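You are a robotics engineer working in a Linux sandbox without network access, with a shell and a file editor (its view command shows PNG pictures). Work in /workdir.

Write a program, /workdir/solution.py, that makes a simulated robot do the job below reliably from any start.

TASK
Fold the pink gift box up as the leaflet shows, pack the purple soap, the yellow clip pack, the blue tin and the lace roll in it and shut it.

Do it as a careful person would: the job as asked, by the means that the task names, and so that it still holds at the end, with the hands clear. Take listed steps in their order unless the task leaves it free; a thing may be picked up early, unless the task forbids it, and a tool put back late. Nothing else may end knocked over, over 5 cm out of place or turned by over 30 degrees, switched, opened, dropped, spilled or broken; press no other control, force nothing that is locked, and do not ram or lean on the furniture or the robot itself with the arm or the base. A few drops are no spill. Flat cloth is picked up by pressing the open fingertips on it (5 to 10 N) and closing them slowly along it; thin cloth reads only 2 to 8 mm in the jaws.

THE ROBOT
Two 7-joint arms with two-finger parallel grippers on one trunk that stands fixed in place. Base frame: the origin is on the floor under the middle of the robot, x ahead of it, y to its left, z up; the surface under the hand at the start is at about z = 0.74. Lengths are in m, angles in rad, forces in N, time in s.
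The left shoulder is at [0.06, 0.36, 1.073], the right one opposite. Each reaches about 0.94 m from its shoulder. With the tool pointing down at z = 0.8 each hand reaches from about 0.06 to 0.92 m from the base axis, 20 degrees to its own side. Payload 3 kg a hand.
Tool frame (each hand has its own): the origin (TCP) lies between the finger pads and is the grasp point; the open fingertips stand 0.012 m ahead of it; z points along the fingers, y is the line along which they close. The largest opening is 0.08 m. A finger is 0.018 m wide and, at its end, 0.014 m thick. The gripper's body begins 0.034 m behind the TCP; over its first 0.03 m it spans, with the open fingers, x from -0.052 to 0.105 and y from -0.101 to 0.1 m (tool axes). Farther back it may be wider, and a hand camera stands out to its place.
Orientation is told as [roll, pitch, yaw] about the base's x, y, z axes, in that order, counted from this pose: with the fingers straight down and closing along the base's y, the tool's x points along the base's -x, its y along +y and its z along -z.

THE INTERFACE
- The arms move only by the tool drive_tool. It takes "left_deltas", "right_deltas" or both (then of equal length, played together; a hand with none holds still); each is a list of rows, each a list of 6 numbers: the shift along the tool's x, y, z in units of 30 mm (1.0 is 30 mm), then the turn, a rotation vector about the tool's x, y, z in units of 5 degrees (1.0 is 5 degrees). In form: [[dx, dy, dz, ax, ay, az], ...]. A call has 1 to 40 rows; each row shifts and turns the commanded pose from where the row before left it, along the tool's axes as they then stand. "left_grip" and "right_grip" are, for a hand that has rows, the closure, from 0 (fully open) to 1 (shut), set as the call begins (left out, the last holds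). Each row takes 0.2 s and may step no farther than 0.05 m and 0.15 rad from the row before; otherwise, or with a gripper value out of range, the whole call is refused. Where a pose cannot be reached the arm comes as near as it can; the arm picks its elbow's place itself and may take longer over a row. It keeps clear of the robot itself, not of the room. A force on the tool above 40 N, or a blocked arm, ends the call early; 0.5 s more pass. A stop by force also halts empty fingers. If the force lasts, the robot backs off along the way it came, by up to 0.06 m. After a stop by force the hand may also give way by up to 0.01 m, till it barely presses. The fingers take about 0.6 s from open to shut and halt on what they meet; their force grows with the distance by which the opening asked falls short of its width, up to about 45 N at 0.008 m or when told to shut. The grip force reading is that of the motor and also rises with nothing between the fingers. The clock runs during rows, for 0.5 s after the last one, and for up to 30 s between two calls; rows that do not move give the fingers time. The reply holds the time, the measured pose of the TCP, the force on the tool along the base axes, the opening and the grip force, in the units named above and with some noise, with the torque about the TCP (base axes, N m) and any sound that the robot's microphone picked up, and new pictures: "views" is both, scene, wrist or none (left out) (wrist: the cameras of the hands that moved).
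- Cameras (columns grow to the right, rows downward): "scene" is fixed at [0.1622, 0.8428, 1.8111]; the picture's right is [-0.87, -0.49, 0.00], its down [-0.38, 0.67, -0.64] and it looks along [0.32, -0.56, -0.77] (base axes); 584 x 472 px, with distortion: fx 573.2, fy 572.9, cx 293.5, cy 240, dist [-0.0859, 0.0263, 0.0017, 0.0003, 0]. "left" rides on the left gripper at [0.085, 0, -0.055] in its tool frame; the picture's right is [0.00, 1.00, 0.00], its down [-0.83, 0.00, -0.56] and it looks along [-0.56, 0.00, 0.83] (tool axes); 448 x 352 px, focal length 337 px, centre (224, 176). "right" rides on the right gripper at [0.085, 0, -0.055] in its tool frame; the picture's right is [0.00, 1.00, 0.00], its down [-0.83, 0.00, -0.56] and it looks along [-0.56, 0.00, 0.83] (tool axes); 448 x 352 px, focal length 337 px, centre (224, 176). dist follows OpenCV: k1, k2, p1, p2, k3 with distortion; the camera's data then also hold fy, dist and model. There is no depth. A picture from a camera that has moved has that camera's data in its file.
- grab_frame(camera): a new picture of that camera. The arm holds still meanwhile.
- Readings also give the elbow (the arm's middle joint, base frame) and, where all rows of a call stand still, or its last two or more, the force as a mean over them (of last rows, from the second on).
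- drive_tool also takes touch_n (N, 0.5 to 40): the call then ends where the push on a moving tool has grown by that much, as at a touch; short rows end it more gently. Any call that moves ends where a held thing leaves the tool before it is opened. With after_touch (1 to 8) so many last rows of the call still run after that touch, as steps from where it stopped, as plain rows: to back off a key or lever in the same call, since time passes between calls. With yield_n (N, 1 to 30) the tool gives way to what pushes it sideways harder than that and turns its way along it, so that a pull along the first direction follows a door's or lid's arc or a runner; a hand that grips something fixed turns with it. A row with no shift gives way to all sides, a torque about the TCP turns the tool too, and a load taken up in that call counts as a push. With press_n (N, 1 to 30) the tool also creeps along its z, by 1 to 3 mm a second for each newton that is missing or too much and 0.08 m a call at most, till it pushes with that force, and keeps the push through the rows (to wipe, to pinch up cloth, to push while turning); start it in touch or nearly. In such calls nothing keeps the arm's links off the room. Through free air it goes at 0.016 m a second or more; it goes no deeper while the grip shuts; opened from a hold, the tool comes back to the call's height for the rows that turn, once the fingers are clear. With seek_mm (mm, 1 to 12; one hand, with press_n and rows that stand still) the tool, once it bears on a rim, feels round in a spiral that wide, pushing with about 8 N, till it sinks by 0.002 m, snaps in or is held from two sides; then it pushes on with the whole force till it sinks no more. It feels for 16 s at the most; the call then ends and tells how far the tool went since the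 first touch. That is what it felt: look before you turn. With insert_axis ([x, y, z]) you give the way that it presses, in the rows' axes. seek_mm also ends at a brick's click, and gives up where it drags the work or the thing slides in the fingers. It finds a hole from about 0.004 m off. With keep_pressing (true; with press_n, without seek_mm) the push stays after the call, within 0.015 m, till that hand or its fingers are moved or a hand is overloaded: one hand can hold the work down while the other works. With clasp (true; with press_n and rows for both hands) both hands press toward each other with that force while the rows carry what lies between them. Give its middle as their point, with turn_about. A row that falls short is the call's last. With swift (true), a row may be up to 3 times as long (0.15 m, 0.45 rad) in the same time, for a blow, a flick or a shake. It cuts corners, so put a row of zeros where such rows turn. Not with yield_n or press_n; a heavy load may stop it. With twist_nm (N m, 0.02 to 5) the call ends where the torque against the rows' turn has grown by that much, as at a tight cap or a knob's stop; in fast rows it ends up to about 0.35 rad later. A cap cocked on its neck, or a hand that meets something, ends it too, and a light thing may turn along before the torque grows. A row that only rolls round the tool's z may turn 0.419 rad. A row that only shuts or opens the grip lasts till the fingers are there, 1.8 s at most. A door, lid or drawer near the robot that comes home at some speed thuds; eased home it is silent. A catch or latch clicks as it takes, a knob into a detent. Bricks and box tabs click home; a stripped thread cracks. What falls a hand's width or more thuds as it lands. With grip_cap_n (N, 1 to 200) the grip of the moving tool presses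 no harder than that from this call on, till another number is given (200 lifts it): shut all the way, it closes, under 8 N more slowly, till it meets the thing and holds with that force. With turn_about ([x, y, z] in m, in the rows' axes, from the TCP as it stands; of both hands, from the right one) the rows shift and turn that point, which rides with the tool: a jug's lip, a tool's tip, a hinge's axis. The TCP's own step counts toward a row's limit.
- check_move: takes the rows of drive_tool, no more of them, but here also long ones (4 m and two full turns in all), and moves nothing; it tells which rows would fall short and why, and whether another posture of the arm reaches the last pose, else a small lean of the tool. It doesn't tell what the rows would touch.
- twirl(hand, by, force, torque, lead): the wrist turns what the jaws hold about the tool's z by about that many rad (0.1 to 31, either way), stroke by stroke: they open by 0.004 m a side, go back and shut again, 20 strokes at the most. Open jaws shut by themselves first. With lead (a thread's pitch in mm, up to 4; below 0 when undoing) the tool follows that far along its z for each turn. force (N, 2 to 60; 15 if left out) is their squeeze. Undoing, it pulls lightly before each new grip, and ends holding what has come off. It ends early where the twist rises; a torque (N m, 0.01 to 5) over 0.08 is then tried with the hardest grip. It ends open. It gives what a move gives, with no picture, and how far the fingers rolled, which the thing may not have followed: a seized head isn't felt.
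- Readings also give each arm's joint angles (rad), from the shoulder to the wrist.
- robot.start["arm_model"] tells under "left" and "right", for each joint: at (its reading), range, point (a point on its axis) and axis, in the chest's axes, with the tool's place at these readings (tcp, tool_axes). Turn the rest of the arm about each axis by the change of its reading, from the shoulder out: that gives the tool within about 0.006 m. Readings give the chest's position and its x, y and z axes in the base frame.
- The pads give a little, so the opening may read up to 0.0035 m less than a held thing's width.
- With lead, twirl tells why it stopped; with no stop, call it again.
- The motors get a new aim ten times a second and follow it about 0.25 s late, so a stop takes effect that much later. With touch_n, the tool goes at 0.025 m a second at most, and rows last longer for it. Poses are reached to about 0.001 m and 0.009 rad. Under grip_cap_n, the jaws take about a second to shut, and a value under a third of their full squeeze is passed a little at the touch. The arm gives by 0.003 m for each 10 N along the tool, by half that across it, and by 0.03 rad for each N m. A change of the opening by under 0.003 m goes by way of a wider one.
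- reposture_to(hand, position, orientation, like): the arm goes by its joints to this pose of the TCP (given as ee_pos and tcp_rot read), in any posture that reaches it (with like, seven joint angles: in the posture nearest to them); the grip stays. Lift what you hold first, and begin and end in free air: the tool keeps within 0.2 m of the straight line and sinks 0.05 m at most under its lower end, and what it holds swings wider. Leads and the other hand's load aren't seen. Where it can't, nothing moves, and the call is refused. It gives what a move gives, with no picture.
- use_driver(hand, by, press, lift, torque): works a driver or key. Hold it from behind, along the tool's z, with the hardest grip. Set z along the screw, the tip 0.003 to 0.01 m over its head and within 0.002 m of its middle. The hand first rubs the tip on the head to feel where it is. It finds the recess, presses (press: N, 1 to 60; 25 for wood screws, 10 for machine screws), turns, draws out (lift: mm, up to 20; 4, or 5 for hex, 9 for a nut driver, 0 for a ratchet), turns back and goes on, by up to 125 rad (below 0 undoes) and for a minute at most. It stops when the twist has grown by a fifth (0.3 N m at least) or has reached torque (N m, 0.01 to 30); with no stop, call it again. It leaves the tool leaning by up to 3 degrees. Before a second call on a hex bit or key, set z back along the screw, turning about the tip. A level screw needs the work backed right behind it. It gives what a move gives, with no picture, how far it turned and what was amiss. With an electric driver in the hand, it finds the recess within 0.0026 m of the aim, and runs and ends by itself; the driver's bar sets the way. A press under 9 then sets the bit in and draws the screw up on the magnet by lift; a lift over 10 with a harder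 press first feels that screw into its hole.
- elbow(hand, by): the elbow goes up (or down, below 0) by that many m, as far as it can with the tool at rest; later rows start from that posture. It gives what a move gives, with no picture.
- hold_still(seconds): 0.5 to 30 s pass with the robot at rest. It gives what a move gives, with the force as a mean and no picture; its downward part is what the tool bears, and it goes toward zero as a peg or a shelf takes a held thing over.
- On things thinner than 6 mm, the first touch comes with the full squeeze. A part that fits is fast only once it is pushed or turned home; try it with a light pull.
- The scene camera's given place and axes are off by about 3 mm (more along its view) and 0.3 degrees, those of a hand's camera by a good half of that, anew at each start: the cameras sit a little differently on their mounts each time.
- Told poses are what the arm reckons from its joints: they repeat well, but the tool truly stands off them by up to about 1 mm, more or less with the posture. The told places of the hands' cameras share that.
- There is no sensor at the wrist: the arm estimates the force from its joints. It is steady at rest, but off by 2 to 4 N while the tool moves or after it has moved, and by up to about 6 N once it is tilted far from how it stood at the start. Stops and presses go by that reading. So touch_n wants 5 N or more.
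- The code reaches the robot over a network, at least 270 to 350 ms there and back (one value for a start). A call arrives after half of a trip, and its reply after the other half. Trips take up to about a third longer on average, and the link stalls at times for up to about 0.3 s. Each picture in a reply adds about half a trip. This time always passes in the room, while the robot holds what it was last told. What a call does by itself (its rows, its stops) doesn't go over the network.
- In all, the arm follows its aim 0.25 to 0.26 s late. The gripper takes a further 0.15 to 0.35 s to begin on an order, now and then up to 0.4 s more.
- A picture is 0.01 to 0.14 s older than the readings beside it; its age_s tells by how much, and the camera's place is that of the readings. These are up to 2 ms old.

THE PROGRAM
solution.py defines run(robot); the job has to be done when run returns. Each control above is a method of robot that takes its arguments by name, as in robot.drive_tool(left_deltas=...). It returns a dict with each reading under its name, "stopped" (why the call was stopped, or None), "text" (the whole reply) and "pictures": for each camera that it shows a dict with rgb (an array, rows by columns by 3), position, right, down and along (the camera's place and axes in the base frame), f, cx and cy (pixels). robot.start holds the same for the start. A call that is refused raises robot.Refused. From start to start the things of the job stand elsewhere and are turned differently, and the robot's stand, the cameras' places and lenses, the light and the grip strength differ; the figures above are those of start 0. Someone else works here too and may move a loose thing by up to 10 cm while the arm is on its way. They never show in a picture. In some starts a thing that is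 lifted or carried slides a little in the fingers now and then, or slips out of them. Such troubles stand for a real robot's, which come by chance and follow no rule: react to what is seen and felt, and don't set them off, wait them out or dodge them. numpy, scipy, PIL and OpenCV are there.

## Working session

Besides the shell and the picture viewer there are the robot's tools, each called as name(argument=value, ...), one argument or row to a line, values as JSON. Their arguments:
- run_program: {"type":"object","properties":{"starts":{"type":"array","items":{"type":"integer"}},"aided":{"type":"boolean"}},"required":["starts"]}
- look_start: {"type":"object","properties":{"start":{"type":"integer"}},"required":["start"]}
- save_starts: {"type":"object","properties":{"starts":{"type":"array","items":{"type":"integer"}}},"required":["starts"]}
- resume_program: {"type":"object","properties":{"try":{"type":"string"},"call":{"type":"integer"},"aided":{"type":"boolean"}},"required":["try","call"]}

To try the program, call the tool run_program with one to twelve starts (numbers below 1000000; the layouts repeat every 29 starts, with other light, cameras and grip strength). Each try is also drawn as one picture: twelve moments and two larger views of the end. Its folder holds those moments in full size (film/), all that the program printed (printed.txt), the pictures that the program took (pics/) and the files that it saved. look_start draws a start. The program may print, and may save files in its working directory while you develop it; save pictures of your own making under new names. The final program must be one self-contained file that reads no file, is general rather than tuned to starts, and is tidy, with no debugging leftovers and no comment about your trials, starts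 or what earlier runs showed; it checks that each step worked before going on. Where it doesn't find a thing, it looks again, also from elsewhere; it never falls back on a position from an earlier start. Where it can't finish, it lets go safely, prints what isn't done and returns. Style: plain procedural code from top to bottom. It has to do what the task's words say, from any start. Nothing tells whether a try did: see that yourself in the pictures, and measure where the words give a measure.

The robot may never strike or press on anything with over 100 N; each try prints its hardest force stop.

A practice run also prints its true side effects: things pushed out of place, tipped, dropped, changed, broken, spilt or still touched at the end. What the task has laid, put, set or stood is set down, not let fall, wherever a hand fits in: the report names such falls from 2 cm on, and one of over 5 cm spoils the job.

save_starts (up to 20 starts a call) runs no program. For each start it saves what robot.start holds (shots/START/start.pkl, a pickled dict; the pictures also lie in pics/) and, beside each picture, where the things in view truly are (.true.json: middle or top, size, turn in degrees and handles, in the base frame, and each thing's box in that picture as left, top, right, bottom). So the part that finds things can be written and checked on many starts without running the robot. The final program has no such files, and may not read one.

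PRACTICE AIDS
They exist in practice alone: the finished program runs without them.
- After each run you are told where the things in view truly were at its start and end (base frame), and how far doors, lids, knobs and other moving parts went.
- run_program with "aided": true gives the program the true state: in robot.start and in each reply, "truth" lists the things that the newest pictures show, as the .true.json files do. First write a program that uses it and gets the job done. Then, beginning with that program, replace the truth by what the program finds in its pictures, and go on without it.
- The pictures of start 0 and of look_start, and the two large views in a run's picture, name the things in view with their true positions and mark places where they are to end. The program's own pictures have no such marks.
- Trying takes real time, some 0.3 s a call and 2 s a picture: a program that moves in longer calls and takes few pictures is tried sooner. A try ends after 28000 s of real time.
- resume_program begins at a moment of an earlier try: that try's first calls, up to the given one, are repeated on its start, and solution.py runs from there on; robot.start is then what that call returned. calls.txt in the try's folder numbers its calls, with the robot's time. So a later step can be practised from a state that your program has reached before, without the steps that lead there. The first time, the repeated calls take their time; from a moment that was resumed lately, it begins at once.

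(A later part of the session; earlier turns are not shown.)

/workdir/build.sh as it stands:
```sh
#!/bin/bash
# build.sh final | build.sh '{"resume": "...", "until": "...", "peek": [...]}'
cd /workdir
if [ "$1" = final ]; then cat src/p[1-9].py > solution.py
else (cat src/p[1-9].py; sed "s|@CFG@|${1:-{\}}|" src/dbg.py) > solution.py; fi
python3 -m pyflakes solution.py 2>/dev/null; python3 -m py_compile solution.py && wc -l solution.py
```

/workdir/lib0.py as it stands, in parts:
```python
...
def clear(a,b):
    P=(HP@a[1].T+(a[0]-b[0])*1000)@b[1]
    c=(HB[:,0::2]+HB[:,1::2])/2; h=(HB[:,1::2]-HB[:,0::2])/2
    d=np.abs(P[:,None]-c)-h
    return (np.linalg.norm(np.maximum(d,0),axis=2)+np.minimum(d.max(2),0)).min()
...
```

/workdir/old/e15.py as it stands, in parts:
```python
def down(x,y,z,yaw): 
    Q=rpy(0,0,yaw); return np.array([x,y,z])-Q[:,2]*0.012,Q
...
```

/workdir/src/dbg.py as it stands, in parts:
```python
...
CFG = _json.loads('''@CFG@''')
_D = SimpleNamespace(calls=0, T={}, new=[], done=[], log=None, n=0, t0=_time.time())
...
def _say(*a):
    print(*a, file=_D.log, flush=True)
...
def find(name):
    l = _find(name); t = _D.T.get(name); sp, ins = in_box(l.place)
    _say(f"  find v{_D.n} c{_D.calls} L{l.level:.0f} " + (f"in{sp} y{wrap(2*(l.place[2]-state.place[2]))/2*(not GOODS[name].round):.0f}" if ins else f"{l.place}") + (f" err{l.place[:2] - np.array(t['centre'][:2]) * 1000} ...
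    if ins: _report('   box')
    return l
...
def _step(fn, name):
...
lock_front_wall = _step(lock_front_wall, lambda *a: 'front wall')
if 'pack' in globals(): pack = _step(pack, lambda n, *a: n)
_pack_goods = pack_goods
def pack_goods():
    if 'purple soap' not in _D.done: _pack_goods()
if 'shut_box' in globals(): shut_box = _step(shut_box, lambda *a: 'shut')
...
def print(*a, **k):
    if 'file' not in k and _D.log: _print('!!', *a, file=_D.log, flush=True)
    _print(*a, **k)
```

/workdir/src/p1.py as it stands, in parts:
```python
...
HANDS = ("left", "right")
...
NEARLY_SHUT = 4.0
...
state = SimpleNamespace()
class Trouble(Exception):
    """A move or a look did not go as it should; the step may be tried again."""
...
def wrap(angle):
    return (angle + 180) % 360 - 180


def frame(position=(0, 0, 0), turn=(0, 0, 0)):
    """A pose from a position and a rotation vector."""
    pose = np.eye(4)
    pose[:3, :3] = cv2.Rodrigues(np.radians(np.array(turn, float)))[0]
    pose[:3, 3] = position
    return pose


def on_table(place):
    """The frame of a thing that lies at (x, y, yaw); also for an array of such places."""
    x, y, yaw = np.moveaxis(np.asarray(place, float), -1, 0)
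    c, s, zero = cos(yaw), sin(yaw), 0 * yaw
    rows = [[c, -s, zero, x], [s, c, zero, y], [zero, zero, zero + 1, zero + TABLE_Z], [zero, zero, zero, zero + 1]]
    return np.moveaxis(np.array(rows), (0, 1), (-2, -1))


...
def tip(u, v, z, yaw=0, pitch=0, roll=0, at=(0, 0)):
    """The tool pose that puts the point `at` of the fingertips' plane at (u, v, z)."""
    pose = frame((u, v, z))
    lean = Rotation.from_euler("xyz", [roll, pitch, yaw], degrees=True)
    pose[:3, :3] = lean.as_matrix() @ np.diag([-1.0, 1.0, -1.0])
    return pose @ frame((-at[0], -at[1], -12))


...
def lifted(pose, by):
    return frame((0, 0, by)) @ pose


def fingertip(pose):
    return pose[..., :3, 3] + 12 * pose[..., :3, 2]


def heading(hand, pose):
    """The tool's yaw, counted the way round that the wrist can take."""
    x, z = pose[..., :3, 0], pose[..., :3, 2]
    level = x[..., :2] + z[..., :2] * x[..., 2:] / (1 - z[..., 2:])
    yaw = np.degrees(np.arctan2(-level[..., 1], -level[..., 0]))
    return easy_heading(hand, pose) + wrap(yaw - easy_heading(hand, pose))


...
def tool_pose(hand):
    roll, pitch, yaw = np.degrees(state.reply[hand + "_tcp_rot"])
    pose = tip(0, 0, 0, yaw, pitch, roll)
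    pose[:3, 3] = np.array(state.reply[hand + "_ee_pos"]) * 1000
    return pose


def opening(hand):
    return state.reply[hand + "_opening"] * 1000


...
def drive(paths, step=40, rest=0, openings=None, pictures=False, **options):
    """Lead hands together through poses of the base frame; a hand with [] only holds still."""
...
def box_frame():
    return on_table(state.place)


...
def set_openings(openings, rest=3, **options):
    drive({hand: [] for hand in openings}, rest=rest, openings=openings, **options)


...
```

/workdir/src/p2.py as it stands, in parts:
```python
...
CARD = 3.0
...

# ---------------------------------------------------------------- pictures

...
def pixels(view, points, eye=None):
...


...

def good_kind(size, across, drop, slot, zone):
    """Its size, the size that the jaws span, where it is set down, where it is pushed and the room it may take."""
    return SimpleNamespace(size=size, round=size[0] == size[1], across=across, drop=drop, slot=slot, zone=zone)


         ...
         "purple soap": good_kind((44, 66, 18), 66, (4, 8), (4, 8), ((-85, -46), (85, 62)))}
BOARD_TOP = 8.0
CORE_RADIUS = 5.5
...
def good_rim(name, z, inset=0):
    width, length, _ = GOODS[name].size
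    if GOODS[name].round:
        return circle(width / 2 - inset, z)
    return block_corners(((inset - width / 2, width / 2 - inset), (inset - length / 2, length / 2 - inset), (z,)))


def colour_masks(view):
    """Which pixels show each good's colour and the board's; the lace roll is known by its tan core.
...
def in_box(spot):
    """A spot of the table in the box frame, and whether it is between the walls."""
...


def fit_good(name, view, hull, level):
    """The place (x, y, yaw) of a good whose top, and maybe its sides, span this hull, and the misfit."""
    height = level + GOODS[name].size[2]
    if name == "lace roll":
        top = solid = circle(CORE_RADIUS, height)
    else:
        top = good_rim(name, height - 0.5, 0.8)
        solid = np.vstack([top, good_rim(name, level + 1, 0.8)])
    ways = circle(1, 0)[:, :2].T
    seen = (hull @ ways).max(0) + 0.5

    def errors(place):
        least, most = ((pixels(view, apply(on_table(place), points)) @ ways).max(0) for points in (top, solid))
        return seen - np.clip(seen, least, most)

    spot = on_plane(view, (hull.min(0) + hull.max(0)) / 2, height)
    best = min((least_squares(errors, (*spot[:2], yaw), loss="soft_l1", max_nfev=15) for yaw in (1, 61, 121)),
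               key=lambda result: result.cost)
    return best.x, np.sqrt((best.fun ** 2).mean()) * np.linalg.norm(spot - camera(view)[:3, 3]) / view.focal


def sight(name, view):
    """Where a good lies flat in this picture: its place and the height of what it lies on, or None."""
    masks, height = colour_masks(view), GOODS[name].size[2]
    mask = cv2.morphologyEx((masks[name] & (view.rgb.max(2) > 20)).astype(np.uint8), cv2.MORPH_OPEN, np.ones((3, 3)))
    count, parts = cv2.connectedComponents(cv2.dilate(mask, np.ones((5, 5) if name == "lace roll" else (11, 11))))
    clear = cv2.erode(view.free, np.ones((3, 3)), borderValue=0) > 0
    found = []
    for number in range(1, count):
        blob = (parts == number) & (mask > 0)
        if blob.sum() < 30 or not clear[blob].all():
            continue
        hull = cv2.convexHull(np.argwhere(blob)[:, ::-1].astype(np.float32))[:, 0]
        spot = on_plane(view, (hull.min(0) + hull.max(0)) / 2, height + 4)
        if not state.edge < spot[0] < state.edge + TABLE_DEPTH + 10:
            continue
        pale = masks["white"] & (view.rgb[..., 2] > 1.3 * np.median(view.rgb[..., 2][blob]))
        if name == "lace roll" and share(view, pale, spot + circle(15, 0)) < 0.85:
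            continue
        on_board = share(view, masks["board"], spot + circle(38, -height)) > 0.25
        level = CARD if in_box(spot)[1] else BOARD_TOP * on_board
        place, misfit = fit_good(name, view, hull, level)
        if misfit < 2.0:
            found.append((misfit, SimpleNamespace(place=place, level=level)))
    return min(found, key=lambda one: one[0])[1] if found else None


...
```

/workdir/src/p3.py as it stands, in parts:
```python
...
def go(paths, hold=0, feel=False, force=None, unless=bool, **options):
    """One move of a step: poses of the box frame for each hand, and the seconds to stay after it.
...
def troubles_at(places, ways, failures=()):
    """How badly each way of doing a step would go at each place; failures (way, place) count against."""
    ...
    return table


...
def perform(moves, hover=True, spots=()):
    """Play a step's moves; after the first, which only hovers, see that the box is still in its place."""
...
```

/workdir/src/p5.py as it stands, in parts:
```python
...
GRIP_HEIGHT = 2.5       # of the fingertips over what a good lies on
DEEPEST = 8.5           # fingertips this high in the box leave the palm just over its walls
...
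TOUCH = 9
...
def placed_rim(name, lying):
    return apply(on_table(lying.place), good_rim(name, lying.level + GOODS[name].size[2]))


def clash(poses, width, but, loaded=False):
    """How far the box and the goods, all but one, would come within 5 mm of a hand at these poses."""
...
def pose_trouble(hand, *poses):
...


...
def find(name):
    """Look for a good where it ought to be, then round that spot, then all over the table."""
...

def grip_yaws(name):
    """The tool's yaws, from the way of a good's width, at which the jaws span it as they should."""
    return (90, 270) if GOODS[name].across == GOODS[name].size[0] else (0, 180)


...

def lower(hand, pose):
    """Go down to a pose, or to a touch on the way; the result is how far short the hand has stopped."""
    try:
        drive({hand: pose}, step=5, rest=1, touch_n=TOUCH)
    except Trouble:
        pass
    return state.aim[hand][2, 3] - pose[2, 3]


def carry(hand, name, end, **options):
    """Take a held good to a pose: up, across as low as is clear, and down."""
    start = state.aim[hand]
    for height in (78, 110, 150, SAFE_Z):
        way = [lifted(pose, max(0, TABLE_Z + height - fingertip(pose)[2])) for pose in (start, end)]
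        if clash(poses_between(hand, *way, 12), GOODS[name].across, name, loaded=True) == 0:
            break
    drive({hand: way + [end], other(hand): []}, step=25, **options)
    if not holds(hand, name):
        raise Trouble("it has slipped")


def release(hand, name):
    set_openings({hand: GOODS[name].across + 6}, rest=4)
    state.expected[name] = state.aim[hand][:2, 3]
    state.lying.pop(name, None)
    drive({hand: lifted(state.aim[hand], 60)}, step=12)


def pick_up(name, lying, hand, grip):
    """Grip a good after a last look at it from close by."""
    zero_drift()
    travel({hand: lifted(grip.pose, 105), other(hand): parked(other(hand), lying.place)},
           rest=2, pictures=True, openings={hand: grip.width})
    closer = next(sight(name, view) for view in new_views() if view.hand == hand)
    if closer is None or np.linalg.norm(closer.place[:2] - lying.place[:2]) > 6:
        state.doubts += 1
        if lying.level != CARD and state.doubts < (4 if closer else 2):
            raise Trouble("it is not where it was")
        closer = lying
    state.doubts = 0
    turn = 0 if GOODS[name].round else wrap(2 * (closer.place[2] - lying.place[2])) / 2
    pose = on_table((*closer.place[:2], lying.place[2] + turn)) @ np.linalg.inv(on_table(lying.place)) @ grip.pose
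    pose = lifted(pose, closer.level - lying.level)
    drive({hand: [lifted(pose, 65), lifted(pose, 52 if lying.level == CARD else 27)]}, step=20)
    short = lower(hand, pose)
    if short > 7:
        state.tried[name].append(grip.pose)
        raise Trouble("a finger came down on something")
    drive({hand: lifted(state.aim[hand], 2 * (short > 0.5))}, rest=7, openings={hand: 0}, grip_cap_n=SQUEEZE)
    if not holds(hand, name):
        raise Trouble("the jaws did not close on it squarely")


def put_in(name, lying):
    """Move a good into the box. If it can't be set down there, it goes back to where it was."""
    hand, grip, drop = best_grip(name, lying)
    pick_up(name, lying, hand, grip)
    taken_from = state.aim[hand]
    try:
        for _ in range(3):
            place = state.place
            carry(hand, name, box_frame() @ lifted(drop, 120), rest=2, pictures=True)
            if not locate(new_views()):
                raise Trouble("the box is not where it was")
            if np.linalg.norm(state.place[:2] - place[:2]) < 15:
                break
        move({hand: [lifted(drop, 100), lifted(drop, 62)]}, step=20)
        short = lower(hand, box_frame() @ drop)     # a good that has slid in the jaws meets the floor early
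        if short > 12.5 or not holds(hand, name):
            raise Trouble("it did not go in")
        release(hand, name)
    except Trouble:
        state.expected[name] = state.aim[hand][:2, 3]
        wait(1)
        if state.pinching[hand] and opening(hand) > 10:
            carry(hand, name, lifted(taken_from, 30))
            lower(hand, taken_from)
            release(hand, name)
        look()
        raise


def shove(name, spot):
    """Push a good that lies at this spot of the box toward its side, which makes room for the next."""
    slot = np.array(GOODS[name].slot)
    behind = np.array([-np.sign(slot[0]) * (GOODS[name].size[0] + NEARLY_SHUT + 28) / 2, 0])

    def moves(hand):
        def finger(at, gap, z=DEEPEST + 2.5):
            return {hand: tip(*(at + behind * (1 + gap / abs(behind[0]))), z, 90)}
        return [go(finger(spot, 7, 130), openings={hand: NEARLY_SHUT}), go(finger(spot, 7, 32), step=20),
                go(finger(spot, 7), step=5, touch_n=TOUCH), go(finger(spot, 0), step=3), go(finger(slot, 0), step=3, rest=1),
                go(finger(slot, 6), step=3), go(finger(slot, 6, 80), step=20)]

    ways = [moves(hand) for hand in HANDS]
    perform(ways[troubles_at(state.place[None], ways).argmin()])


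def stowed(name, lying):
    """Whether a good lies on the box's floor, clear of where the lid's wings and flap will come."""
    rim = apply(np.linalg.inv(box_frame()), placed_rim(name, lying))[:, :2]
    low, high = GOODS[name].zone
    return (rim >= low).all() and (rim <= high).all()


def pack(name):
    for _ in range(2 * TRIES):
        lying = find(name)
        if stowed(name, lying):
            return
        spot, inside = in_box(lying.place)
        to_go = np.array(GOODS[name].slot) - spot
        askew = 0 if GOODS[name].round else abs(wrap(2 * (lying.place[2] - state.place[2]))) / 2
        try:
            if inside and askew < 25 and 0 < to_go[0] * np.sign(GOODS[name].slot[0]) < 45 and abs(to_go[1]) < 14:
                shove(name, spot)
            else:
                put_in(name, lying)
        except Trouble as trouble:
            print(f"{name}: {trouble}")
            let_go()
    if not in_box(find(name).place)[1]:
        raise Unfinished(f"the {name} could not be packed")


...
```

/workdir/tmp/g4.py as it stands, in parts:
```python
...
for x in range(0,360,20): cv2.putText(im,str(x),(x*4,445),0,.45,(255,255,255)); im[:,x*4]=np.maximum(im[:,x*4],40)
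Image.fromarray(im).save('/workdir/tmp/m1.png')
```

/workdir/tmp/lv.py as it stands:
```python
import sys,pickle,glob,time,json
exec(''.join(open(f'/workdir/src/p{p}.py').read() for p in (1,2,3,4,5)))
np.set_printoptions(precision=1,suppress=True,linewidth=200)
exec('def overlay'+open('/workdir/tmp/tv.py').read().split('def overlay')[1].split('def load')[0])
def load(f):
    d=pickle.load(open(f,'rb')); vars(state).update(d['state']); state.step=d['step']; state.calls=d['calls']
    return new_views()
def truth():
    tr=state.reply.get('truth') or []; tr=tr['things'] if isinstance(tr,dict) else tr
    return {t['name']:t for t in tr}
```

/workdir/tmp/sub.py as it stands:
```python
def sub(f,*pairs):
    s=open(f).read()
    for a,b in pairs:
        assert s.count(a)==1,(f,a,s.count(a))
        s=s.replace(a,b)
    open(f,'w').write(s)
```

```bash
cd /workdir; cat > tmp/e1.py <<'EOF'
exec(open('tmp/sub.py').read())
s=open('src/p2.py').read()
a=s.index('def good_kind'); b=s.index('BOARD_TOP = 8.0')
s=s[:a]+'''def good_kind(width, length, height, slot, zone):
    """Its size, its place in the box, where it lies lengthwise along u, and the room that it may take there."""
    return SimpleNamespace(width=width, length=length, height=height, round=width == length, slot=slot, zone=zone)


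GOODS = {"purple soap": good_kind(44, 66, 18, (42, 36), ((-2, 9), (85, 65))),
         "yellow clip pack": good_kind(40, 70, 17, (-42, 38), ((-85, 9), (85, 65))),
         "blue tin": good_kind(48, 48, 18, (35, -18), ((7, -47), (85, 65))),
         "lace roll": good_kind(48, 48, 18, (-35, -18), ((-85, -47), (85, 65)))}
'''+s[b:]
open('src/p2.py','w').write(s)
sub('src/p2.py',
 ("    width, length, _ = GOODS[name].size\n","    width, length = GOODS[name].width, GOODS[name].length\n"),
 ("height = level + GOODS[name].size[2]","height = level + GOODS[name].height"),
 ("colour_masks(view), GOODS[name].size[2]","colour_masks(view), GOODS[name].height"))
s=open('src/p5.py').read()
a=s.index('def grip_yaws'); b=s.index('def lower(')
s=s[:a]+'''def spans(name):
    """For each size that the jaws can span: the tool's yaws on the good, and its poses for setting it down."""
    kind = GOODS[name]
    u, v = kind.slot
    if kind.round:
        return [(kind.width, range(0, 360, 30), [tip(u, v, DEEPEST, 90)])]
    return [(kind.width, (90, 270), [tip(u, 0, DEEPEST, yaw) for yaw in (0, 180)]),
            (kind.length, (0, 180), [tip(u / 2, -12, DEEPEST, 90)])]


def grips_on(name, lying):
    """The ways of gripping a good: the hand's pose there and in the box, and the jaws' opening on and off it."""
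    kind, grips = GOODS[name], []
    z = DEEPEST if lying.level == CARD else lying.level + GRIP_HEIGHT
    for across, yaws, drops in spans(name):
        shifts = (0,) if kind.round else np.linspace(-1, 1, 5) * (kind.width + kind.length - across - 22) / 2
        grips += [SimpleNamespace(pose=on_table(lying.place) @ tip(0, 0, z, yaw) @ frame((shift, 0, 0)),
                                  drop=drop @ frame((shift, 0, 0)), shift=shift, across=across, wide=min(80, across + spare))
                  for yaw in yaws for drop in drops for shift in shifts for spare in (18, 12, 7)]
    return grips


def packing_ways():
    """The right hand's poses in the box, for choosing where the box is to stand."""
    return [[go({"right": lifted(spans(name)[0][2][k], z)}) for name in GOODS for z in (120, 0)] for k in (0, -1)]


def best_grip(name, lying):
    """The hand and the grip that will give the least trouble and have not failed yet."""
    def trouble(hand, pose):
        return pose_trouble(hand, lifted(pose, 25), lifted(pose, 110))

    failures, options = state.tried.setdefault(name, []), []
    for grip in grips_on(name, lying):
        cost = 5 * clash([grip.pose], grip.wide, name) + 0.3 * abs(grip.shift) + grip.across - 0.5 * grip.wide
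        cost += 10 * sum(np.abs(grip.pose - pose)[:2].max() < 4 for pose in failures)
        end = box_frame() @ grip.drop
        for hand in HANDS:
            swing = abs(heading(hand, grip.pose) - heading(hand, end))
            options.append((cost + trouble(hand, grip.pose) + trouble(hand, end) + 0.03 * swing, hand, grip))
    return min(options, key=lambda option: option[0])[1:]


def holds(hand, grip):
    return abs(opening(hand) - grip.across + 1) < 4


'''+s[b:]
a=s.index('def shove('); b=s.index('def stowed(')
s=s[:a]+'''def shoving_ways(name, lying):
    """Push a good toward its place in the box, along u or else along v; none if it or the finger lies badly for that."""
    kind, (spot, inside) = GOODS[name], in_box(lying.place)
    to_go = kind.slot - spot
    axis = int(abs(to_go[0]) < 6)
    way = np.eye(2)[axis] * np.sign(to_go[axis])
    behind = (kind.length / 2 + NEARLY_SHUT / 2 + 14, kind.width / 2 + 9)[axis]
    askew = 0 if kind.round else abs(wrap(2 * (lying.place[2] - state.place[2] - 90))) / 2

    def finger(along, z=DEEPEST + 2.5):
        return tip(*(spot + way * (along - behind)), z, 90)

    if not inside or askew > 25 or clash([box_frame() @ finger(-7)], NEARLY_SHUT, name) > 4:
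        return []
    far = abs(to_go[axis])
    return [[go({hand: finger(-7, 130)}, openings={hand: NEARLY_SHUT}), go({hand: finger(-7, 32)}, step=20),
             go({hand: finger(-7)}, step=5, touch_n=TOUCH), go({hand: [finger(0), finger(far)]}, step=3, rest=1),
             go({hand: finger(far - 6)}, step=3), go({hand: finger(far - 6, 80)}, step=20)] for hand in HANDS]


'''+s[b:]
open('src/p5.py','w').write(s)
sub('src/p5.py',
 ("lying.level + GOODS[name].size[2]","lying.level + GOODS[name].height"),
 ("def carry(hand, name, end, **options):","def carry(hand, name, grip, end, **options):"),
 ("GOODS[name].across, name, loaded=True)","grip.across, name, loaded=True)"),
 ('''    if not holds(hand, name):
        raise Trouble("it has slipped")''','''    if not holds(hand, grip):
        raise Trouble("it has slipped")'''),
 ('''def release(hand, name):
    set_openings({hand: GOODS[name].across + 6}, rest=4)''','''def release(hand, name, grip):
    set_openings({hand: grip.across + 6}, rest=4)'''),
 ("openings={hand: grip.width})","openings={hand: grip.wide})"),
 ('''    if not holds(hand, name):
        raise Trouble("the jaws''','''    if not holds(hand, grip):
        raise Trouble("the jaws'''),
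 ("hand, grip, drop = best_grip(name, lying)","hand, grip = best_grip(name, lying)"),
 ("carry(hand, name, box_frame() @ lifted(drop, 120)","carry(hand, name, grip, box_frame() @ lifted(grip.drop, 120)"),
 ("[lifted(drop, 100), lifted(drop, 62)]","[lifted(grip.drop, 100), lifted(grip.drop, 62)]"),
 ("lower(hand, box_frame() @ drop)     #","lower(hand, box_frame() @ grip.drop)     #"),
 ('''not holds(hand, name):
            raise Trouble("it did not go in")
        release(hand, name)''','''not holds(hand, grip):
            raise Trouble("it did not go in")
        release(hand, name, grip)'''),
 ('''carry(hand, name, lifted(taken_from, 30))
            lower(hand, taken_from)
            release(hand, name)''','''carry(hand, name, grip, lifted(taken_from, 30))
            lower(hand, taken_from)
            release(hand, name, grip)'''),
 ('''        spot, inside = in_box(lying.place)
        to_go = np.array(GOODS[name].slot) - spot
        askew = 0 if GOODS[name].round else abs(wrap(2 * (lying.place[2] - state.place[2]))) / 2
        try:
            if inside and askew < 25 and 0 < to_go[0] * np.sign(GOODS[name].slot[0]) < 45 and abs(to_go[1]) < 14:
                shove(name, spot)
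''','''        try:
            if ways := shoving_ways(name, lying):
                perform(ways[troubles_at(state.place[None], ways).argmin()])
'''))
sub('src/dbg.py',("if 'purple soap' not in _D.done","if 'lace roll' not in _D.done"),("wrap(2*(l.place[2]-state.place[2]))","wrap(2*(l.place[2]-state.place[2]-90))"))
EOF
python3 tmp/e1.py; ./build.sh '{}'; grep -n "^yellow clip pack" runs/088_start{29,46,50}/log.txt; ls runs/088_start29/ck_* | tr '\n' ' '
```

```text
1900 solution.py
runs/088_start29/log.txt:249:yellow clip pack (call 248, real 577)
runs/088_start46/log.txt:279:yellow clip pack (call 279, real 721)
runs/088_start50/log.txt:244:yellow clip pack (call 242, real 607)
runs/088_start29/ck_0.pkl runs/088_start29/ck_110.pkl runs/088_start29/ck_146.pkl runs/088_start29/ck_156.pkl runs/088_start29/ck_181.pkl runs/088_start29/ck_204.pkl runs/088_start29/ck_225.pkl runs/088_start29/ck_235.pkl runs/088_start29/ck_247.pkl runs/088_start29/ck_248.pkl runs/088_start29/ck_27.pkl runs/088_start29/ck_271.pkl runs/088_start29/ck_294.pkl runs/088_start29/ck_3.pkl runs/088_start29/ck_317.pkl runs/088_start29/ck_327.pkl runs/088_start29/ck_341.pkl runs/088_start29/ck_351.pkl runs/088_start29/ck_37.pkl runs/088_start29/ck_372.pkl runs/088_start29/ck_383.pkl runs/088_start29/ck_62.pkl runs/088_start29/ck_74.pkl runs/088_start29/ck_86.pkl runs/088_start29/ck_98.pkl 
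```

```bash
cd /workdir; cat > tmp/mf.py <<'EOF'
exec(open('tmp/lv.py').read())
import collections
_fg=fit_good; rec=[]
def fit_good(name,view,hull,level):
    r=[_fg(name,view,hull,level+d) for d in (0,9,18)]
    rec.append((name,level,[x[1] for x in r])); return r[0]
out=collections.defaultdict(list)
for d in sorted(glob.glob('runs/088_start*'))[:12]:
    for f in sorted(glob.glob(d+'/v0[345]*.pkl')):
        st=pickle.load(open(f,'rb'))
        if st['step'] not in GOODS: continue
        views=load(f)
        for v in views:
            z=fingertip(tool_pose(v.hand))[2]-740
            kind='down' if abs(z-215)<4 else 'close' if abs(z-115)<4 else None
            if not kind: continue
            for name in GOODS:
                rec.clear(); l=sight(name,v)
                if l and l.level==8 and (kind=='down' or name==st['step']): out[name,kind].append(min(rec,key=lambda r:r[2][0])[2])
for k,v in sorted(out.items()):
    v=np.array(v); print(k,len(v),'med',np.median(v,0).round(2).tolist(),'max0',v[:,0].max().round(2),'share best 0',(v.argmin(1)==0).mean().round(2))
EOF
time python3 tmp/mf.py
```

```text
('blue tin', 'close') 13 med [0.3, 0.56, 1.81] max0 0.41 share best 0 1.0
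('blue tin', 'down') 43 med [0.48, 0.18, 0.65] max0 1.15 share best 0 0.07
('lace roll', 'close') 13 med [0.31, 0.18, 0.37] max0 0.52 share best 0 0.08
('lace roll', 'down') 32 med [0.24, 0.3, 0.45] max0 0.99 share best 0 0.81
('purple soap', 'close') 14 med [0.17, 1.74, 3.77] max0 0.24 share best 0 1.0
('purple soap', 'down') 53 med [0.42, 1.2, 2.28] max0 1.45 share best 0 1.0
('yellow clip pack', 'close') 12 med [0.9, 0.51, 2.18] max0 1.06 share best 0 0.0
('yellow clip pack', 'down') 12 med [1.19, 0.49, 1.13] max0 1.71 share best 0 0.17
real	0m42.263s
user	0m41.428s
sys	0m1.200s
```

```bash
cd /workdir; cat > tmp/e2.py <<'EOF'
exec(open('tmp/sub.py').read())
sub('src/p2.py',("        if misfit < 2.0:","        if misfit < 3.2:"))
sub('src/p5.py',('''    if short > 7:
        state.tried[name].append(grip.pose)
        raise Trouble("a finger came down on something")
''','''    if short > 7:
        state.tried[name].append(grip.pose)
        if len(state.tried[name]) < 3:      # after that, it may well lie on top of what the finger has met
            raise Trouble("a finger came down on something")
'''))
sub('src/dbg.py',("if 'pack' in globals(): pack = _step(pack, lambda n, *a: n)","""_pack = pack
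def pack(name):
    if name in CFG.get('mess', {}):
        onto, part, z = CFG['mess'][name]
        l = find(name); hand, grip = best_grip(name, l); pick_up(name, l, hand, grip)
        d = (state.lying[onto].place[:2] - l.place[:2]) * part; up = lifted(state.aim[hand], z)
        drive({hand: [up, frame((*d, 0)) @ up]}, step=10, rest=1); release(hand, name, grip); _say('  messed', name)
    _pack(name)
pack = _step(pack, lambda n, *a: n)"""))
EOF
python3 tmp/e2.py; ./build.sh '{"resume":"/workdir/runs/088_start29/ck_248.pkl"}'
```

```text
1909 solution.py
```

resume_program(
  try="088_start29",
  call=248,
  aided=true,
)

```text
start 29: the program ran to its end; ended at 1117 s after 131 calls; force stops 0; side effects: none; picture: runs/089_start29/film.png
truly, at the start (base frame, m): pink gift box middle [0.49, 0.182, 0.741], turned -12.0 degrees; purple soap middle [0.723, -0.079, 0.757], turned -89.0 degrees; pink gift box inside top [0.49, 0.184, 0.743], turned -12.0 degrees; yellow clip pack middle [0.725, -0.163, 0.756], turned -89.0 degrees; blue tin middle [0.634, -0.165, 0.757], turned -89.0 degrees; lace roll middle [0.632, -0.081, 0.757], turned -89.0 degrees; pink gift box front wall middle [0.47, 0.093, 0.741], turned to -0.0 degrees (shut 90.0, open 0.0); pink gift box back wall middle [0.509, 0.271, 0.741], turned to -0.0 degrees (shut 90.0, open 0.0); pink gift box right side middle [0.603, 0.158, 0.741], turned to 0.0 degrees (shut 90.0, open 0.0); pink gift box wall top middle [0.464, 0.065, 0.741], turned to -0.0 degrees (shut 90.0, open 0.0); pink gift box left side middle [0.376, 0.206, 0.741], turned to 0.0 degrees (shut 90.0, open 0.0); pink gift box right front ear middle [0.584, 0.067, 0.741], turned to -0.0 degrees (shut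 90.0, open 0.0); pink gift box inner wall middle [0.459, 0.039, 0.741], turned to -0.0 degrees (shut 90.0, open 0.0); pink gift box right back ear middle [0.622, 0.246, 0.741], turned to 0.0 degrees (shut 90.0, open 0.0); pink gift box left front ear middle [0.357, 0.116, 0.741], turned to -0.0 degrees (shut 90.0, open 0.0); pink gift box left back ear middle [0.395, 0.295, 0.741], turned to 0.0 degrees (shut 90.0, open 0.0)
truly, at the end (base frame, m): pink gift box middle [0.485, 0.078, 0.741], turned -71.0 degrees; pink gift box left lid wing middle [0.46, 0.163, 0.773], turned to 87.7 degrees (shut 90.0, open 0.0); pink gift box right lid wing middle [0.516, -0.004, 0.773], turned to 87.8 degrees (shut 90.0, open 0.0); pink gift box right side middle [0.514, -0.009, 0.766], turned to 89.8 degrees (shut 90.0, open 0.0); pink gift box left side middle [0.456, 0.165, 0.766], turned to 89.2 degrees (shut 90.0, open 0.0); pink gift box right front ear middle [0.445, -0.001, 0.766], turned to 89.6 degrees (shut 90.0, open 0.0); pink gift box left back ear middle [0.525, 0.159, 0.766], turned to 90.1 degrees (shut 90.0, open 0.0); pink gift box wall top middle [0.425, 0.058, 0.791], turned to 81.7 degrees (shut 90.0, open 0.0); pink gift box lid middle [0.491, 0.08, 0.791], turned to 91.3 degrees (shut 90.0, open 0.0); pink gift box lid flap middle [0.437, 0.062, 0.771], turned to 101.2 degrees (shut 90.0, open 0.0); pink gift box inner wall middle [0.429, 0.059, 0.767], turned to 97.4 degrees (shut 90.0, open 0.0); pink gift box front wall middle [0.422, 0.057, 0.766], turned to 89.5 degrees (shut 90.0, open 0.0); pink gift box back wall middle [0.549, 0.1, 0.766], turned to 88.5 degrees (shut 90.0, open 0.0); board of goods middle [0.681, -0.122, 0.744], turned -89.0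 degrees
truly, parts that move: pink gift box front wall turns from 90 (shut) to 0 (open) degrees: -0 at the start, -0.2 to 90.6 on the way, 89.5 at the end; pink gift box back wall turns from 90 (shut) to 0 (open) degrees: -0 at the start, -0.6 to 90.5 on the way, 88.5 at the end; pink gift box right side turns from 90 (shut) to 0 (open) degrees: 0 at the start, 0 to 134.5 on the way, 89.8 at the end; pink gift box wall top turns from 90 (shut) to 0 (open) degrees: -0 at the start, -0 to 98.3 on the way, 81.7 at the end; pink gift box left side turns from 90 (shut) to 0 (open) degrees: 0 at the start, 0 to 136.3 on the way, 89.2 at the end; pink gift box right front ear turns from 90 (shut) to 0 (open) degrees: -0 at the start, -0.6 to 154.3 on the way, 89.6 at the end; pink gift box inner wall turns from 90 (shut) to 0 (open) degrees: -0 at the start, -0 to 109.1 on the way, 97.4 at the end; pink gift box right back ear turns from 90 (shut) to 0 (open) degrees: 0 at the start, -0.5 to 148.3 on the way, 89.5 at the end
blue tin: stopped in row 10 (right hand): the held thing left the tool; the commanded pose is now the measured one
blue tin: a finger came down on something
The box is folded, packed and shut.
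```

```bash
cd /workdir; sed -n '1,/^shut/p' runs/089_start29/log.txt | grep -v CHECK | sed -E 's/ l\[-?[0-9. ]+ +-?[0-9.]+ +2[56][0-9. ]*\] F\[[-0-9 ]*\] o80//' | cut -c1-140 | head -100; cat tmp/sh.py; ls runs/089_start29/v*.pkl | tr '\n' ' '
```

```text
purple soap (call 249, real 546)
250 t=703 r[328.3 -13.2 214.9] F[1 0 0] o80
  find v32 c250 L8 [724.4 -81.5  91.9] err[ 1.4 -2.5]
253 t=711 r[326.4  45.8 116.2] F[2 0 1] o62
254 t=713 r[326.1  47.7  38.3] F[1 0 0] o62
255 t=715 r[326.4  47.7  11. ] F[ 0 -1  1] o62
256 t=718 r[326.3  47.7  11.2] F[ 1 -1  1] o44/14
257 t=723 r[ 42.2   0.2 128.9] F[1 0 1] o44/14
258 t=725 r[42.3 -0.1 71.1] F[ 2  0 -1] o44/15
259 t=729 r[42.3  0.3  9. ] F[ 1  0 -1] o44/14
260 t=731 r[42.3  0.3  9. ] F[ 1 -1  0] o50
261 t=732 r[41.8 -0.5 68.8] F[ 1  0 -1] o50
262 t=737 l[ 42.    0.1 215. ] F[-1  2 -1] o80 r[ 280.6 -275.5  259.9] F[0 1 1] o80
  find v35 c262 L3 in[41.3 -0.7] y-1 err[-0.5 -0.5]
   box v35 c262 t=737 at[476,136,-49] mm=0.000 err[-0.9,-1.7,-0.3]
265 t=748 l[ 41.5 -38.8 130.2] F[-1  2 -1] o4 r[ 223.3 -226.7  260. ] F[1 0 0] o80
266 t=750 l[ 41.6 -38.7  32.7] F[-1  2  0] o4
267 t=752 l[ 41.5 -38.7  11.4] F[ 3  2 -1] o4
268 t=757 l[41.4  4.5 11.4] F[-1  1  0] o4
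269 t=758 l[41.5 -1.5 11.4] F[-1  2 -1] o4
270 t=759 l[41.  -1.  80.2] F[ 0  2 -1] o4
271 t=767 l[ 41.5  -1.2 214.6] F[-1  1  0] o80 r[ 280.8 -275.9  260. ] F[0 0 0] o80
  find v37 c271 L3 in[42.  35.1] y-0 err[-0.7 -0.3]
   box v37 c271 t=767 at[476,137,-49] mm=0.000 err[-0.7,-1.4,-0.2]
yellow clip pack (call 271, real 599)
272 t=772 r[393.5  -8.3 215.3] F[ 1  0 -1] o80
  find v38 c272 L8 [ 726.2 -165.4   93. ] err[ 1.2 -2.4]
275 t=780 r[391.7  -8.  115.8] F[ 1  0 -1] o58
276 t=782 r[391.7  -6.4  37.9] F[0 0 1] o58
277 t=784 r[392.7  -6.7  11.2] F[0 0 0] o58
278 t=788 r[392.5  -6.6  11.2] F[1 1 0] o39/13
279 t=793 r[-41.7   0.1 129. ] F[ 0  0 -1] o39/13
280 t=796 r[-41.6   0.1  71.3] F[2 1 0] o39/13
281 t=799 r[-41.7   0.3   8.1] F[2 1 0] o39/13
282 t=801 r[-41.6   0.3   8.2] F[2 0 0] o46
283 t=803 r[-42.1  -0.1  69. ] F[0 0 1] o46
284 t=807 l[-42.5  -0.7 214.8] F[-1  2  0] o80 r[ 230.3 -233.9  260.1] F[ 1 -1  0] o80
  find v41 c284 L3 in[-43.4  -1. ] y1 err[-1.  -0.2]
   box v41 c284 t=807 at[476,137,-49] mm=0.000 err[-0.8,-1.4,-0.2]
287 t=819 l[-43.  -36.8 129.9] F[-2  2  0] o3 r[ 223.2 -227.1  259.9] F[1 0 0] o80
288 t=821 l[-43.8 -36.9  31.4] F[0 2 0] o3
289 t=823 l[-43.5 -37.3  11.2] F[0 2 0] o3
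290 t=827 l[-43.4   8.8  11.1] F[-1  2  0] o3
291 t=828 l[-43.9   3.1  11.2] F[-1  2  0] o3
292 t=830 l[-43.    2.8  79. ] F[-1  2 -1] o3
293 t=838 l[-43.3  -0.8 214.9] F[-1  4  0] o80 r[ 232.  -234.2  260.1] F[-1  0  0] o80
  find v43 c293 L3 in[-42.8  37.2] y0 err[-0.3 -0.4]
   box v43 c293 t=838 at[476,137,-49] mm=0.000 err[-0.7,-1.1,-0.4]
blue tin (call 293, real 648)
294 t=842 r[334.  -78.2 215.5] F[1 0 1] o80
  find v44 c294 L8 [ 635.1 -166.9  119.9] err[ 1.1 -1.9]
297 t=851 r[333.8 -77.4 116.3] F[1 0 0] o66
298 t=853 r[331.5 -77.   38.2] F[0 0 1] o66
299 t=856 r[331.9 -76.4  10.9] F[1 0 0] o66
300 t=859 r[331.6 -76.4  11. ] F[0 0 0] o46/13
301 t=862 r[214.  -53.5  98.1] F[-1  0  0] o22 STOP stopped in row 10 (right hand): the held thing left the tool; the commanded pose is now 
302 t=864 r[216.3 -54.4  98.3] F[1 0 0] o0
303 t=868 l[-128.1  176.2  220.8] F[-1  2  1] o80 r[131.9 -45.5 220.2] F[1 0 0] o80
  look v46 c303 t=868 at[477,137,-49] mm=0.000 err[0.0,-1.2,-0.4]
!! blue tin: stopped in row 10 (right hand): the held thing left the tool; the commanded pose is now the measured one
304 t=872 r[216.3 -53.9 214.8] F[2 1 0] o80
  find v47 c304 L8 [565.4 -99.  -29.8] err[ 0.4 -2. ]
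307 t=881 l[236.1 -86.1 115.6] F[0 2 0] o66 r[ 434.4 -408.1  260.1] F[1 1 1] o80
308 t=883 l[235.2 -83.   29.8] F[ 0  2 -1] o66
309 t=885 l[235.7 -82.4  18. ] F[ 0  2 -1] o66 STOP stopped in row 5 (left hand): the force on the tool changed by as much as was asked; the
!! blue tin: a finger came down on something
310 t=888 l[234.7 -83.1 189.1] F[ 1  2 -1] o66
311 t=894 r[236.5 -86.7 214.8] F[0 0 0] o80
  find v49 c311 L0 [520.1 -69.1 120.3] err[ 2.1 -3.1]
314 t=902 r[ 183.9 -100.6  108.4] F[1 0 1] o66
315 t=905 r[ 181.1 -100.3   30.3] F[0 0 0] o66
316 t=907 r[ 180.8 -100.2    2.8] F[ 1 -1  0] o66
317 t=911 r[ 180.8 -100.3    2.8] F[ 1 -1  0] o46/13
318 t=914 r[ 35.5 -18.1 128.7] F[3 0 0] o46/15
319 t=917 r[ 34.7 -18.   70.9] F[ 1 -1 -1] o46/14
320 t=920 r[ 35.5 -17.7   8.8] F[0 0 0] o46/15
321 t=922 r[ 35.5 -17.7   8.7] F[1 0 1] o54
322 t=924 r[ 34.8 -18.5  68. ] F[ 1 -1 -1] o54
323 t=929 l[ 34.9 -18.5 214.8] F[-2  1 -1] o80 r[ 283.5 -280.6  260.3] F[1 0 0] o80
  find v52 c323 L3 in[ 36.2 -17.7] y0 err[-0.4 -1.2]
   box v52 c323 t=929 at[476,137,-49] mm=0.000 err[-0.6,-1.2,-0.3]
lace roll (call 323, real 707)
324 t=934 r[265.4 -21.5 215.7] F[ 1 -1  0] o80
  find v53 c324 L8 [632.7 -79.  337.5] err[ 0.7 -2. ]
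327 t=942 l[265.3 -21.8 115.3] F[ 0  3 -1] o66 r[ 419.4 -395.3  260.4] F[0 0 0] o80
328 t=945 l[264.  -22.2  36.9] F[-1  0  0] o66
329 t=947 l[263.3 -22.1  10.5] F[-1  2  0] o66
330 t=950 l[263.4 -22.1  10.2] F[0 1 0] o47/14
331 t=955 l[-35.1 -18.5 128.3] F[-1  2  0] o47/14 r[ 419.5 -395.5  260.4] F[ 1 -1 -1] o80
332 t=957 l[-35.2 -18.9  70.9] F[-1  0 -1] o47/14
333 t=961 l[-35.3 -18.3   7.8] F[-1  2 -1] o47/14
334 t=963 l[-35.3 -18.3   7.9] F[-1  2  0] o54
335 t=965 l[-35.7 -18.4  68.4] F[ 1  3 -1] o54
336 t=972 l[-35.7 -18.6 214. ] F[ 0  3 -1] o80 r[ 243.7 -244.   259.7] F[1 0 0] o80
  find v56 c336 L3 in[-35.7 -16.9] y0 err[-0.7 -0.9]
   box v56 c336 t=972 at[476,137,-49] mm=0.000 err[-0.7,-0.9,-0.3]
337 t=975 l[ -0.5   0.1 214.4] F[-1  2  1] o80 r[ 255.1 -254.1  259.6] F[ 1 -1  0] o80
shut (call 337, real 736)
exec(open('/workdir/tmp/lv.py').read())
ims=[]
for a in sys.argv[1:]:
    f,h=a.split(':'); s,n=f.split('/'); V=load(glob.glob(f'/workdir/runs/{s}/v{int(n):03d}.pkl')[0])
    for v in V:
        if v.hand[0] in h:
            im=overlay(v); labels=draw(v,state.place,state.angles)[0]; known=known_pixels(v,labels)
            d=cv2.morphologyEx((known&(np.abs((labels>=0)-v.pink)>0.7)).astype(np.uint8),cv2.MORPH_OPEN,np.ones((5,5),np.uint8))
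            D=cv2.resize(d,None,fx=2,fy=2,interpolation=cv2.INTER_NEAREST); e=(D!=np.roll(D,2,0))|(D!=np.roll(D,2,1)); im[e]=(255,255,0)
            cv2.putText(im,f'{a} {v.hand} {mismatch([v]):.3f}',(8,30),0,1,(0,255,255),2); ims.append(im)
mont(ims,3 if len(ims)>4 else 2,sc=0.55 if len(ims)>4 else 0.6)
runs/089_start29/v032.pkl runs/089_start29/v033.pkl runs/089_start29/v034.pkl runs/089_start29/v035.pkl runs/089_start29/v036.pkl runs/089_start29/v037.pkl runs/089_start29/v038.pkl runs/089_start29/v039.pkl runs/089_start29/v040.pkl runs/089_start29/v041.pkl runs/089_start29/v042.pkl runs/089_start29/v043.pkl runs/089_start29/v044.pkl runs/089_start29/v045.pkl runs/089_start29/v046.pkl runs/089_start29/v047.pkl runs/089_start29/v048.pkl runs/089_start29/v049.pkl runs/089_start29/v050.pkl runs/089_start29/v051.pkl runs/089_start29/v052.pkl runs/089_start29/v053.pkl runs/089_start29/v054.pkl runs/089_start29/v055.pkl runs/089_start29/v056.pkl runs/089_start29/v057.pkl runs/089_start29/v058.pkl runs/089_start29/v059.pkl runs/089_start29/v060.pkl runs/089_start29/v061.pkl runs/089_start29/v062.pkl runs/089_start29/v063.pkl 
```

```bash
cd /workdir; cat > tmp/g.py <<'EOF'
exec(open('tmp/lv.py').read())
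ims=[]
for a in sys.argv[2:]:
    f,h=a.split(':'); s,n=f.split('/'); V=load(f'runs/{s}/v{int(n):03d}.pkl'); T=truth()
    for v in V:
        if v.hand[0] in h:
            im=cv2.resize(state.reply['pictures'][v.hand]['rgb'],None,fx=1.25,fy=1.25).copy()
            for name in GOODS:
                l=sight(name,v)
                if l:
                    p=pixels(v,placed_rim(name,l))*1.25; cv2.polylines(im,[cv2.convexHull(p.astype(np.int32))],True,(0,255,0),1)
                if sys.argv[1] in name and name in T: print(a,name,np.array(T[name]['centre'])*1000,T[name].get('yaw'),l and (l.place,l.level))
            cv2.putText(im,a,(8,20),0,0.6,(0,255,255),2); ims.append(im)
while len(ims)%2: ims.append(ims[0]*0)
cv2.imwrite('tmp/m1.png',np.vstack([np.hstack(ims[i:i+2]) for i in range(0,len(ims),2)])[...,::-1])
EOF
python3 tmp/g.py tin 089_start29/46:r 089_start29/47:r 089_start29/48:l 089_start29/49:r
```

```text
089_start29/46:r blue tin [565. -97. 753.] -56.0 None
089_start29/47:r blue tin [565. -97. 753.] -56.0 (array([565.4, -99. , -29.8]), np.float64(8.0))
089_start29/48:l blue tin [565. -97. 753.] -56.0 (array([566.6, -95.7,  -0.5]), np.float64(0.0))
089_start29/49:r blue tin [518. -66. 749.] -68.0 (array([520.1, -69.1, 120.3]), np.float64(0.0))
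```

View /workdir/tmp/m1.png

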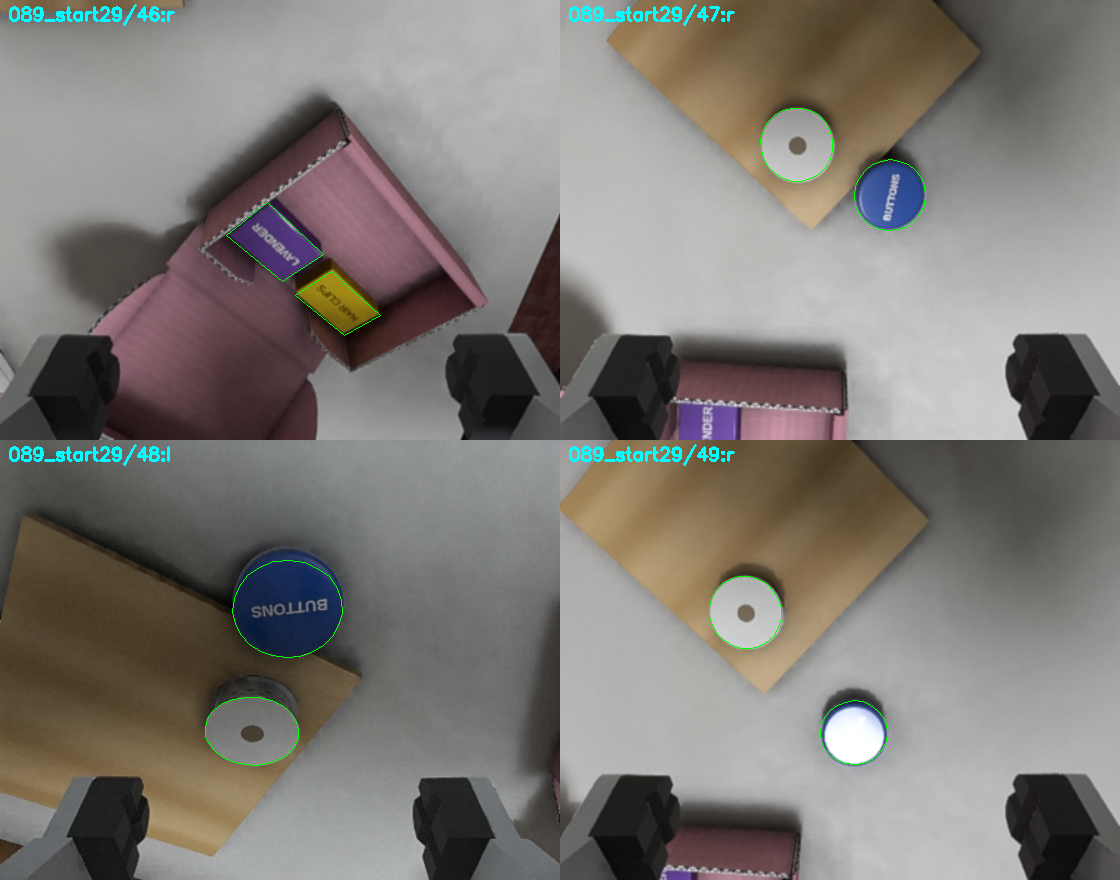

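```bash
cd /workdir; ./build.sh '{"resume":"/workdir/runs/088_start29/ck_248.pkl","until":"shut","mess":{"purple soap":["yellow clip pack",0.62,19],"yellow clip pack":["blue tin",0.55,20],"blue tin":["lace roll",0.9,20]}}'
```

```text
1909 solution.py
```

resume_program(
  try="088_start29",
  call=248,
  aided=true,
)

```text
start 29: the program ran to its end; ended at 1364 s after 221 calls; force stops 0; side effects: none; picture: runs/090_start29/film.png
truly, at the start (base frame, m): pink gift box middle [0.49, 0.182, 0.741], turned -12.0 degrees; purple soap middle [0.723, -0.079, 0.757], turned -89.0 degrees; pink gift box inside top [0.49, 0.184, 0.743], turned -12.0 degrees; yellow clip pack middle [0.725, -0.163, 0.756], turned -89.0 degrees; blue tin middle [0.634, -0.165, 0.757], turned -89.0 degrees; lace roll middle [0.632, -0.081, 0.757], turned -89.0 degrees; pink gift box front wall middle [0.47, 0.093, 0.741], turned to -0.0 degrees (shut 90.0, open 0.0); pink gift box back wall middle [0.509, 0.271, 0.741], turned to -0.0 degrees (shut 90.0, open 0.0); pink gift box right side middle [0.603, 0.158, 0.741], turned to 0.0 degrees (shut 90.0, open 0.0); pink gift box wall top middle [0.464, 0.065, 0.741], turned to -0.0 degrees (shut 90.0, open 0.0); pink gift box left side middle [0.376, 0.206, 0.741], turned to 0.0 degrees (shut 90.0, open 0.0); pink gift box right front ear middle [0.584, 0.067, 0.741], turned to -0.0 degrees (shut 90.0, open 0.0); pink gift box inner wall middle [0.459, 0.039, 0.741], turned to -0.0 degrees (shut 90.0, open 0.0); pink gift box right back ear middle [0.622, 0.246, 0.741], turned to 0.0 degrees (shut 90.0, open 0.0); pink gift box left front ear middle [0.357, 0.116, 0.741], turned to -0.0 degrees (shut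 90.0, open 0.0); pink gift box left back ear middle [0.395, 0.295, 0.741], turned to 0.0 degrees (shut 90.0, open 0.0)
truly, at the end (base frame, m): pink gift box middle [0.464, 0.124, 0.741], turned -52.0 degrees; purple soap middle [0.479, 0.08, 0.752], turned -142.0 degrees; pink gift box inside top [0.466, 0.125, 0.743], turned -52.0 degrees; yellow clip pack middle [0.466, 0.18, 0.751], turned -142.0 degrees; blue tin middle [0.628, -0.09, 0.775], turned -90.0 degrees; lace roll middle [0.633, -0.087, 0.757], turned -91.0 degrees; board of goods middle [0.681, -0.122, 0.744], turned -89.0 degrees; pink gift box right side middle [0.521, 0.052, 0.766], turned to 90.0 degrees (shut 90.0, open 0.0); pink gift box right lid wing middle [0.645, 0.14, 0.818], turned to 51.1 degrees (shut 90.0, open 0.0); pink gift box right back ear middle [0.555, 0.113, 0.766], turned to 87.4 degrees (shut 90.0, open 0.0); pink gift box left lid wing middle [0.524, 0.295, 0.818], turned to 51.9 degrees (shut 90.0, open 0.0); pink gift box wall top middle [0.414, 0.085, 0.791], turned to 87.6 degrees (shut 90.0, open 0.0); pink gift box inner wall middle [0.417, 0.087, 0.767], turned to 91.6 degrees (shut 90.0, open 0.0); pink gift box front wall middle [0.412, 0.083, 0.766], turned to 89.4 degrees (shut 90.0, open 0.0); pink gift box lid flap middle [0.617, 0.243, 0.853], turned to 102.7 degrees (shut 90.0, open 0.0); pink gift box lid middle [0.589, 0.221, 0.804], turned to -0.8 degrees (shut 90.0, open 0.0)
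truly, parts that move: pink gift box front wall turns from 90 (shut) to 0 (open) degrees: -0 at the start, -0 to 89.5 on the way, 89.4 at the end; pink gift box back wall turns from 90 (shut) to 0 (open) degrees: -0 at the start, -0 to 39.7 on the way, 35.1 at the end; pink gift box right side turns from 90 (shut) to 0 (open) degrees: 0 at the start, 0 to 90 on the way, 90 at the end; pink gift box wall top turns from 90 (shut) to 0 (open) degrees: -0 at the start, -0 to 87.6 on the way, 87.6 at the end; pink gift box left side turns from 90 (shut) to 0 (open) degrees: 0 at the start, 0 to 89.6 on the way, 89.5 at the end; pink gift box right front ear turns from 90 (shut) to 0 (open) degrees: -0 at the start, -0 to 89.6 on the way, 89.6 at the end; pink gift box inner wall turns from 90 (shut) to 0 (open) degrees: -0 at the start, -0 to 97.5 on the way, 91.6 at the end; pink gift box right back ear turns from 90 (shut) to 0 (open) degrees: 0 at the start, 0 to 87.7 on the way, 87.4 at the end
purple soap: a finger came down on something
purple soap: a finger came down on something
purple soap: the jaws did not close on it squarely
purple soap: the jaws did not close on it squarely
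purple soap: the jaws did not close on it squarely
purple soap: the jaws did not close on it squarely
purple soap: the jaws did not close on it squarely
purple soap: the jaws did not close on it squarely
yellow clip pack: it is not where it was
blue tin: it is not where it was
blue tin: it is not where it was
blue tin: it is not where it was
blue tin: it did not go in
blue tin: it is not where it was
blue tin: it is not where it was
blue tin: it is not where it was
blue tin: it did not go in
blue tin: it is not where it was
blue tin: it is not where it was
Stopped: the blue tin could not be packed. Not done: packing the goods, shutting the lid.
```

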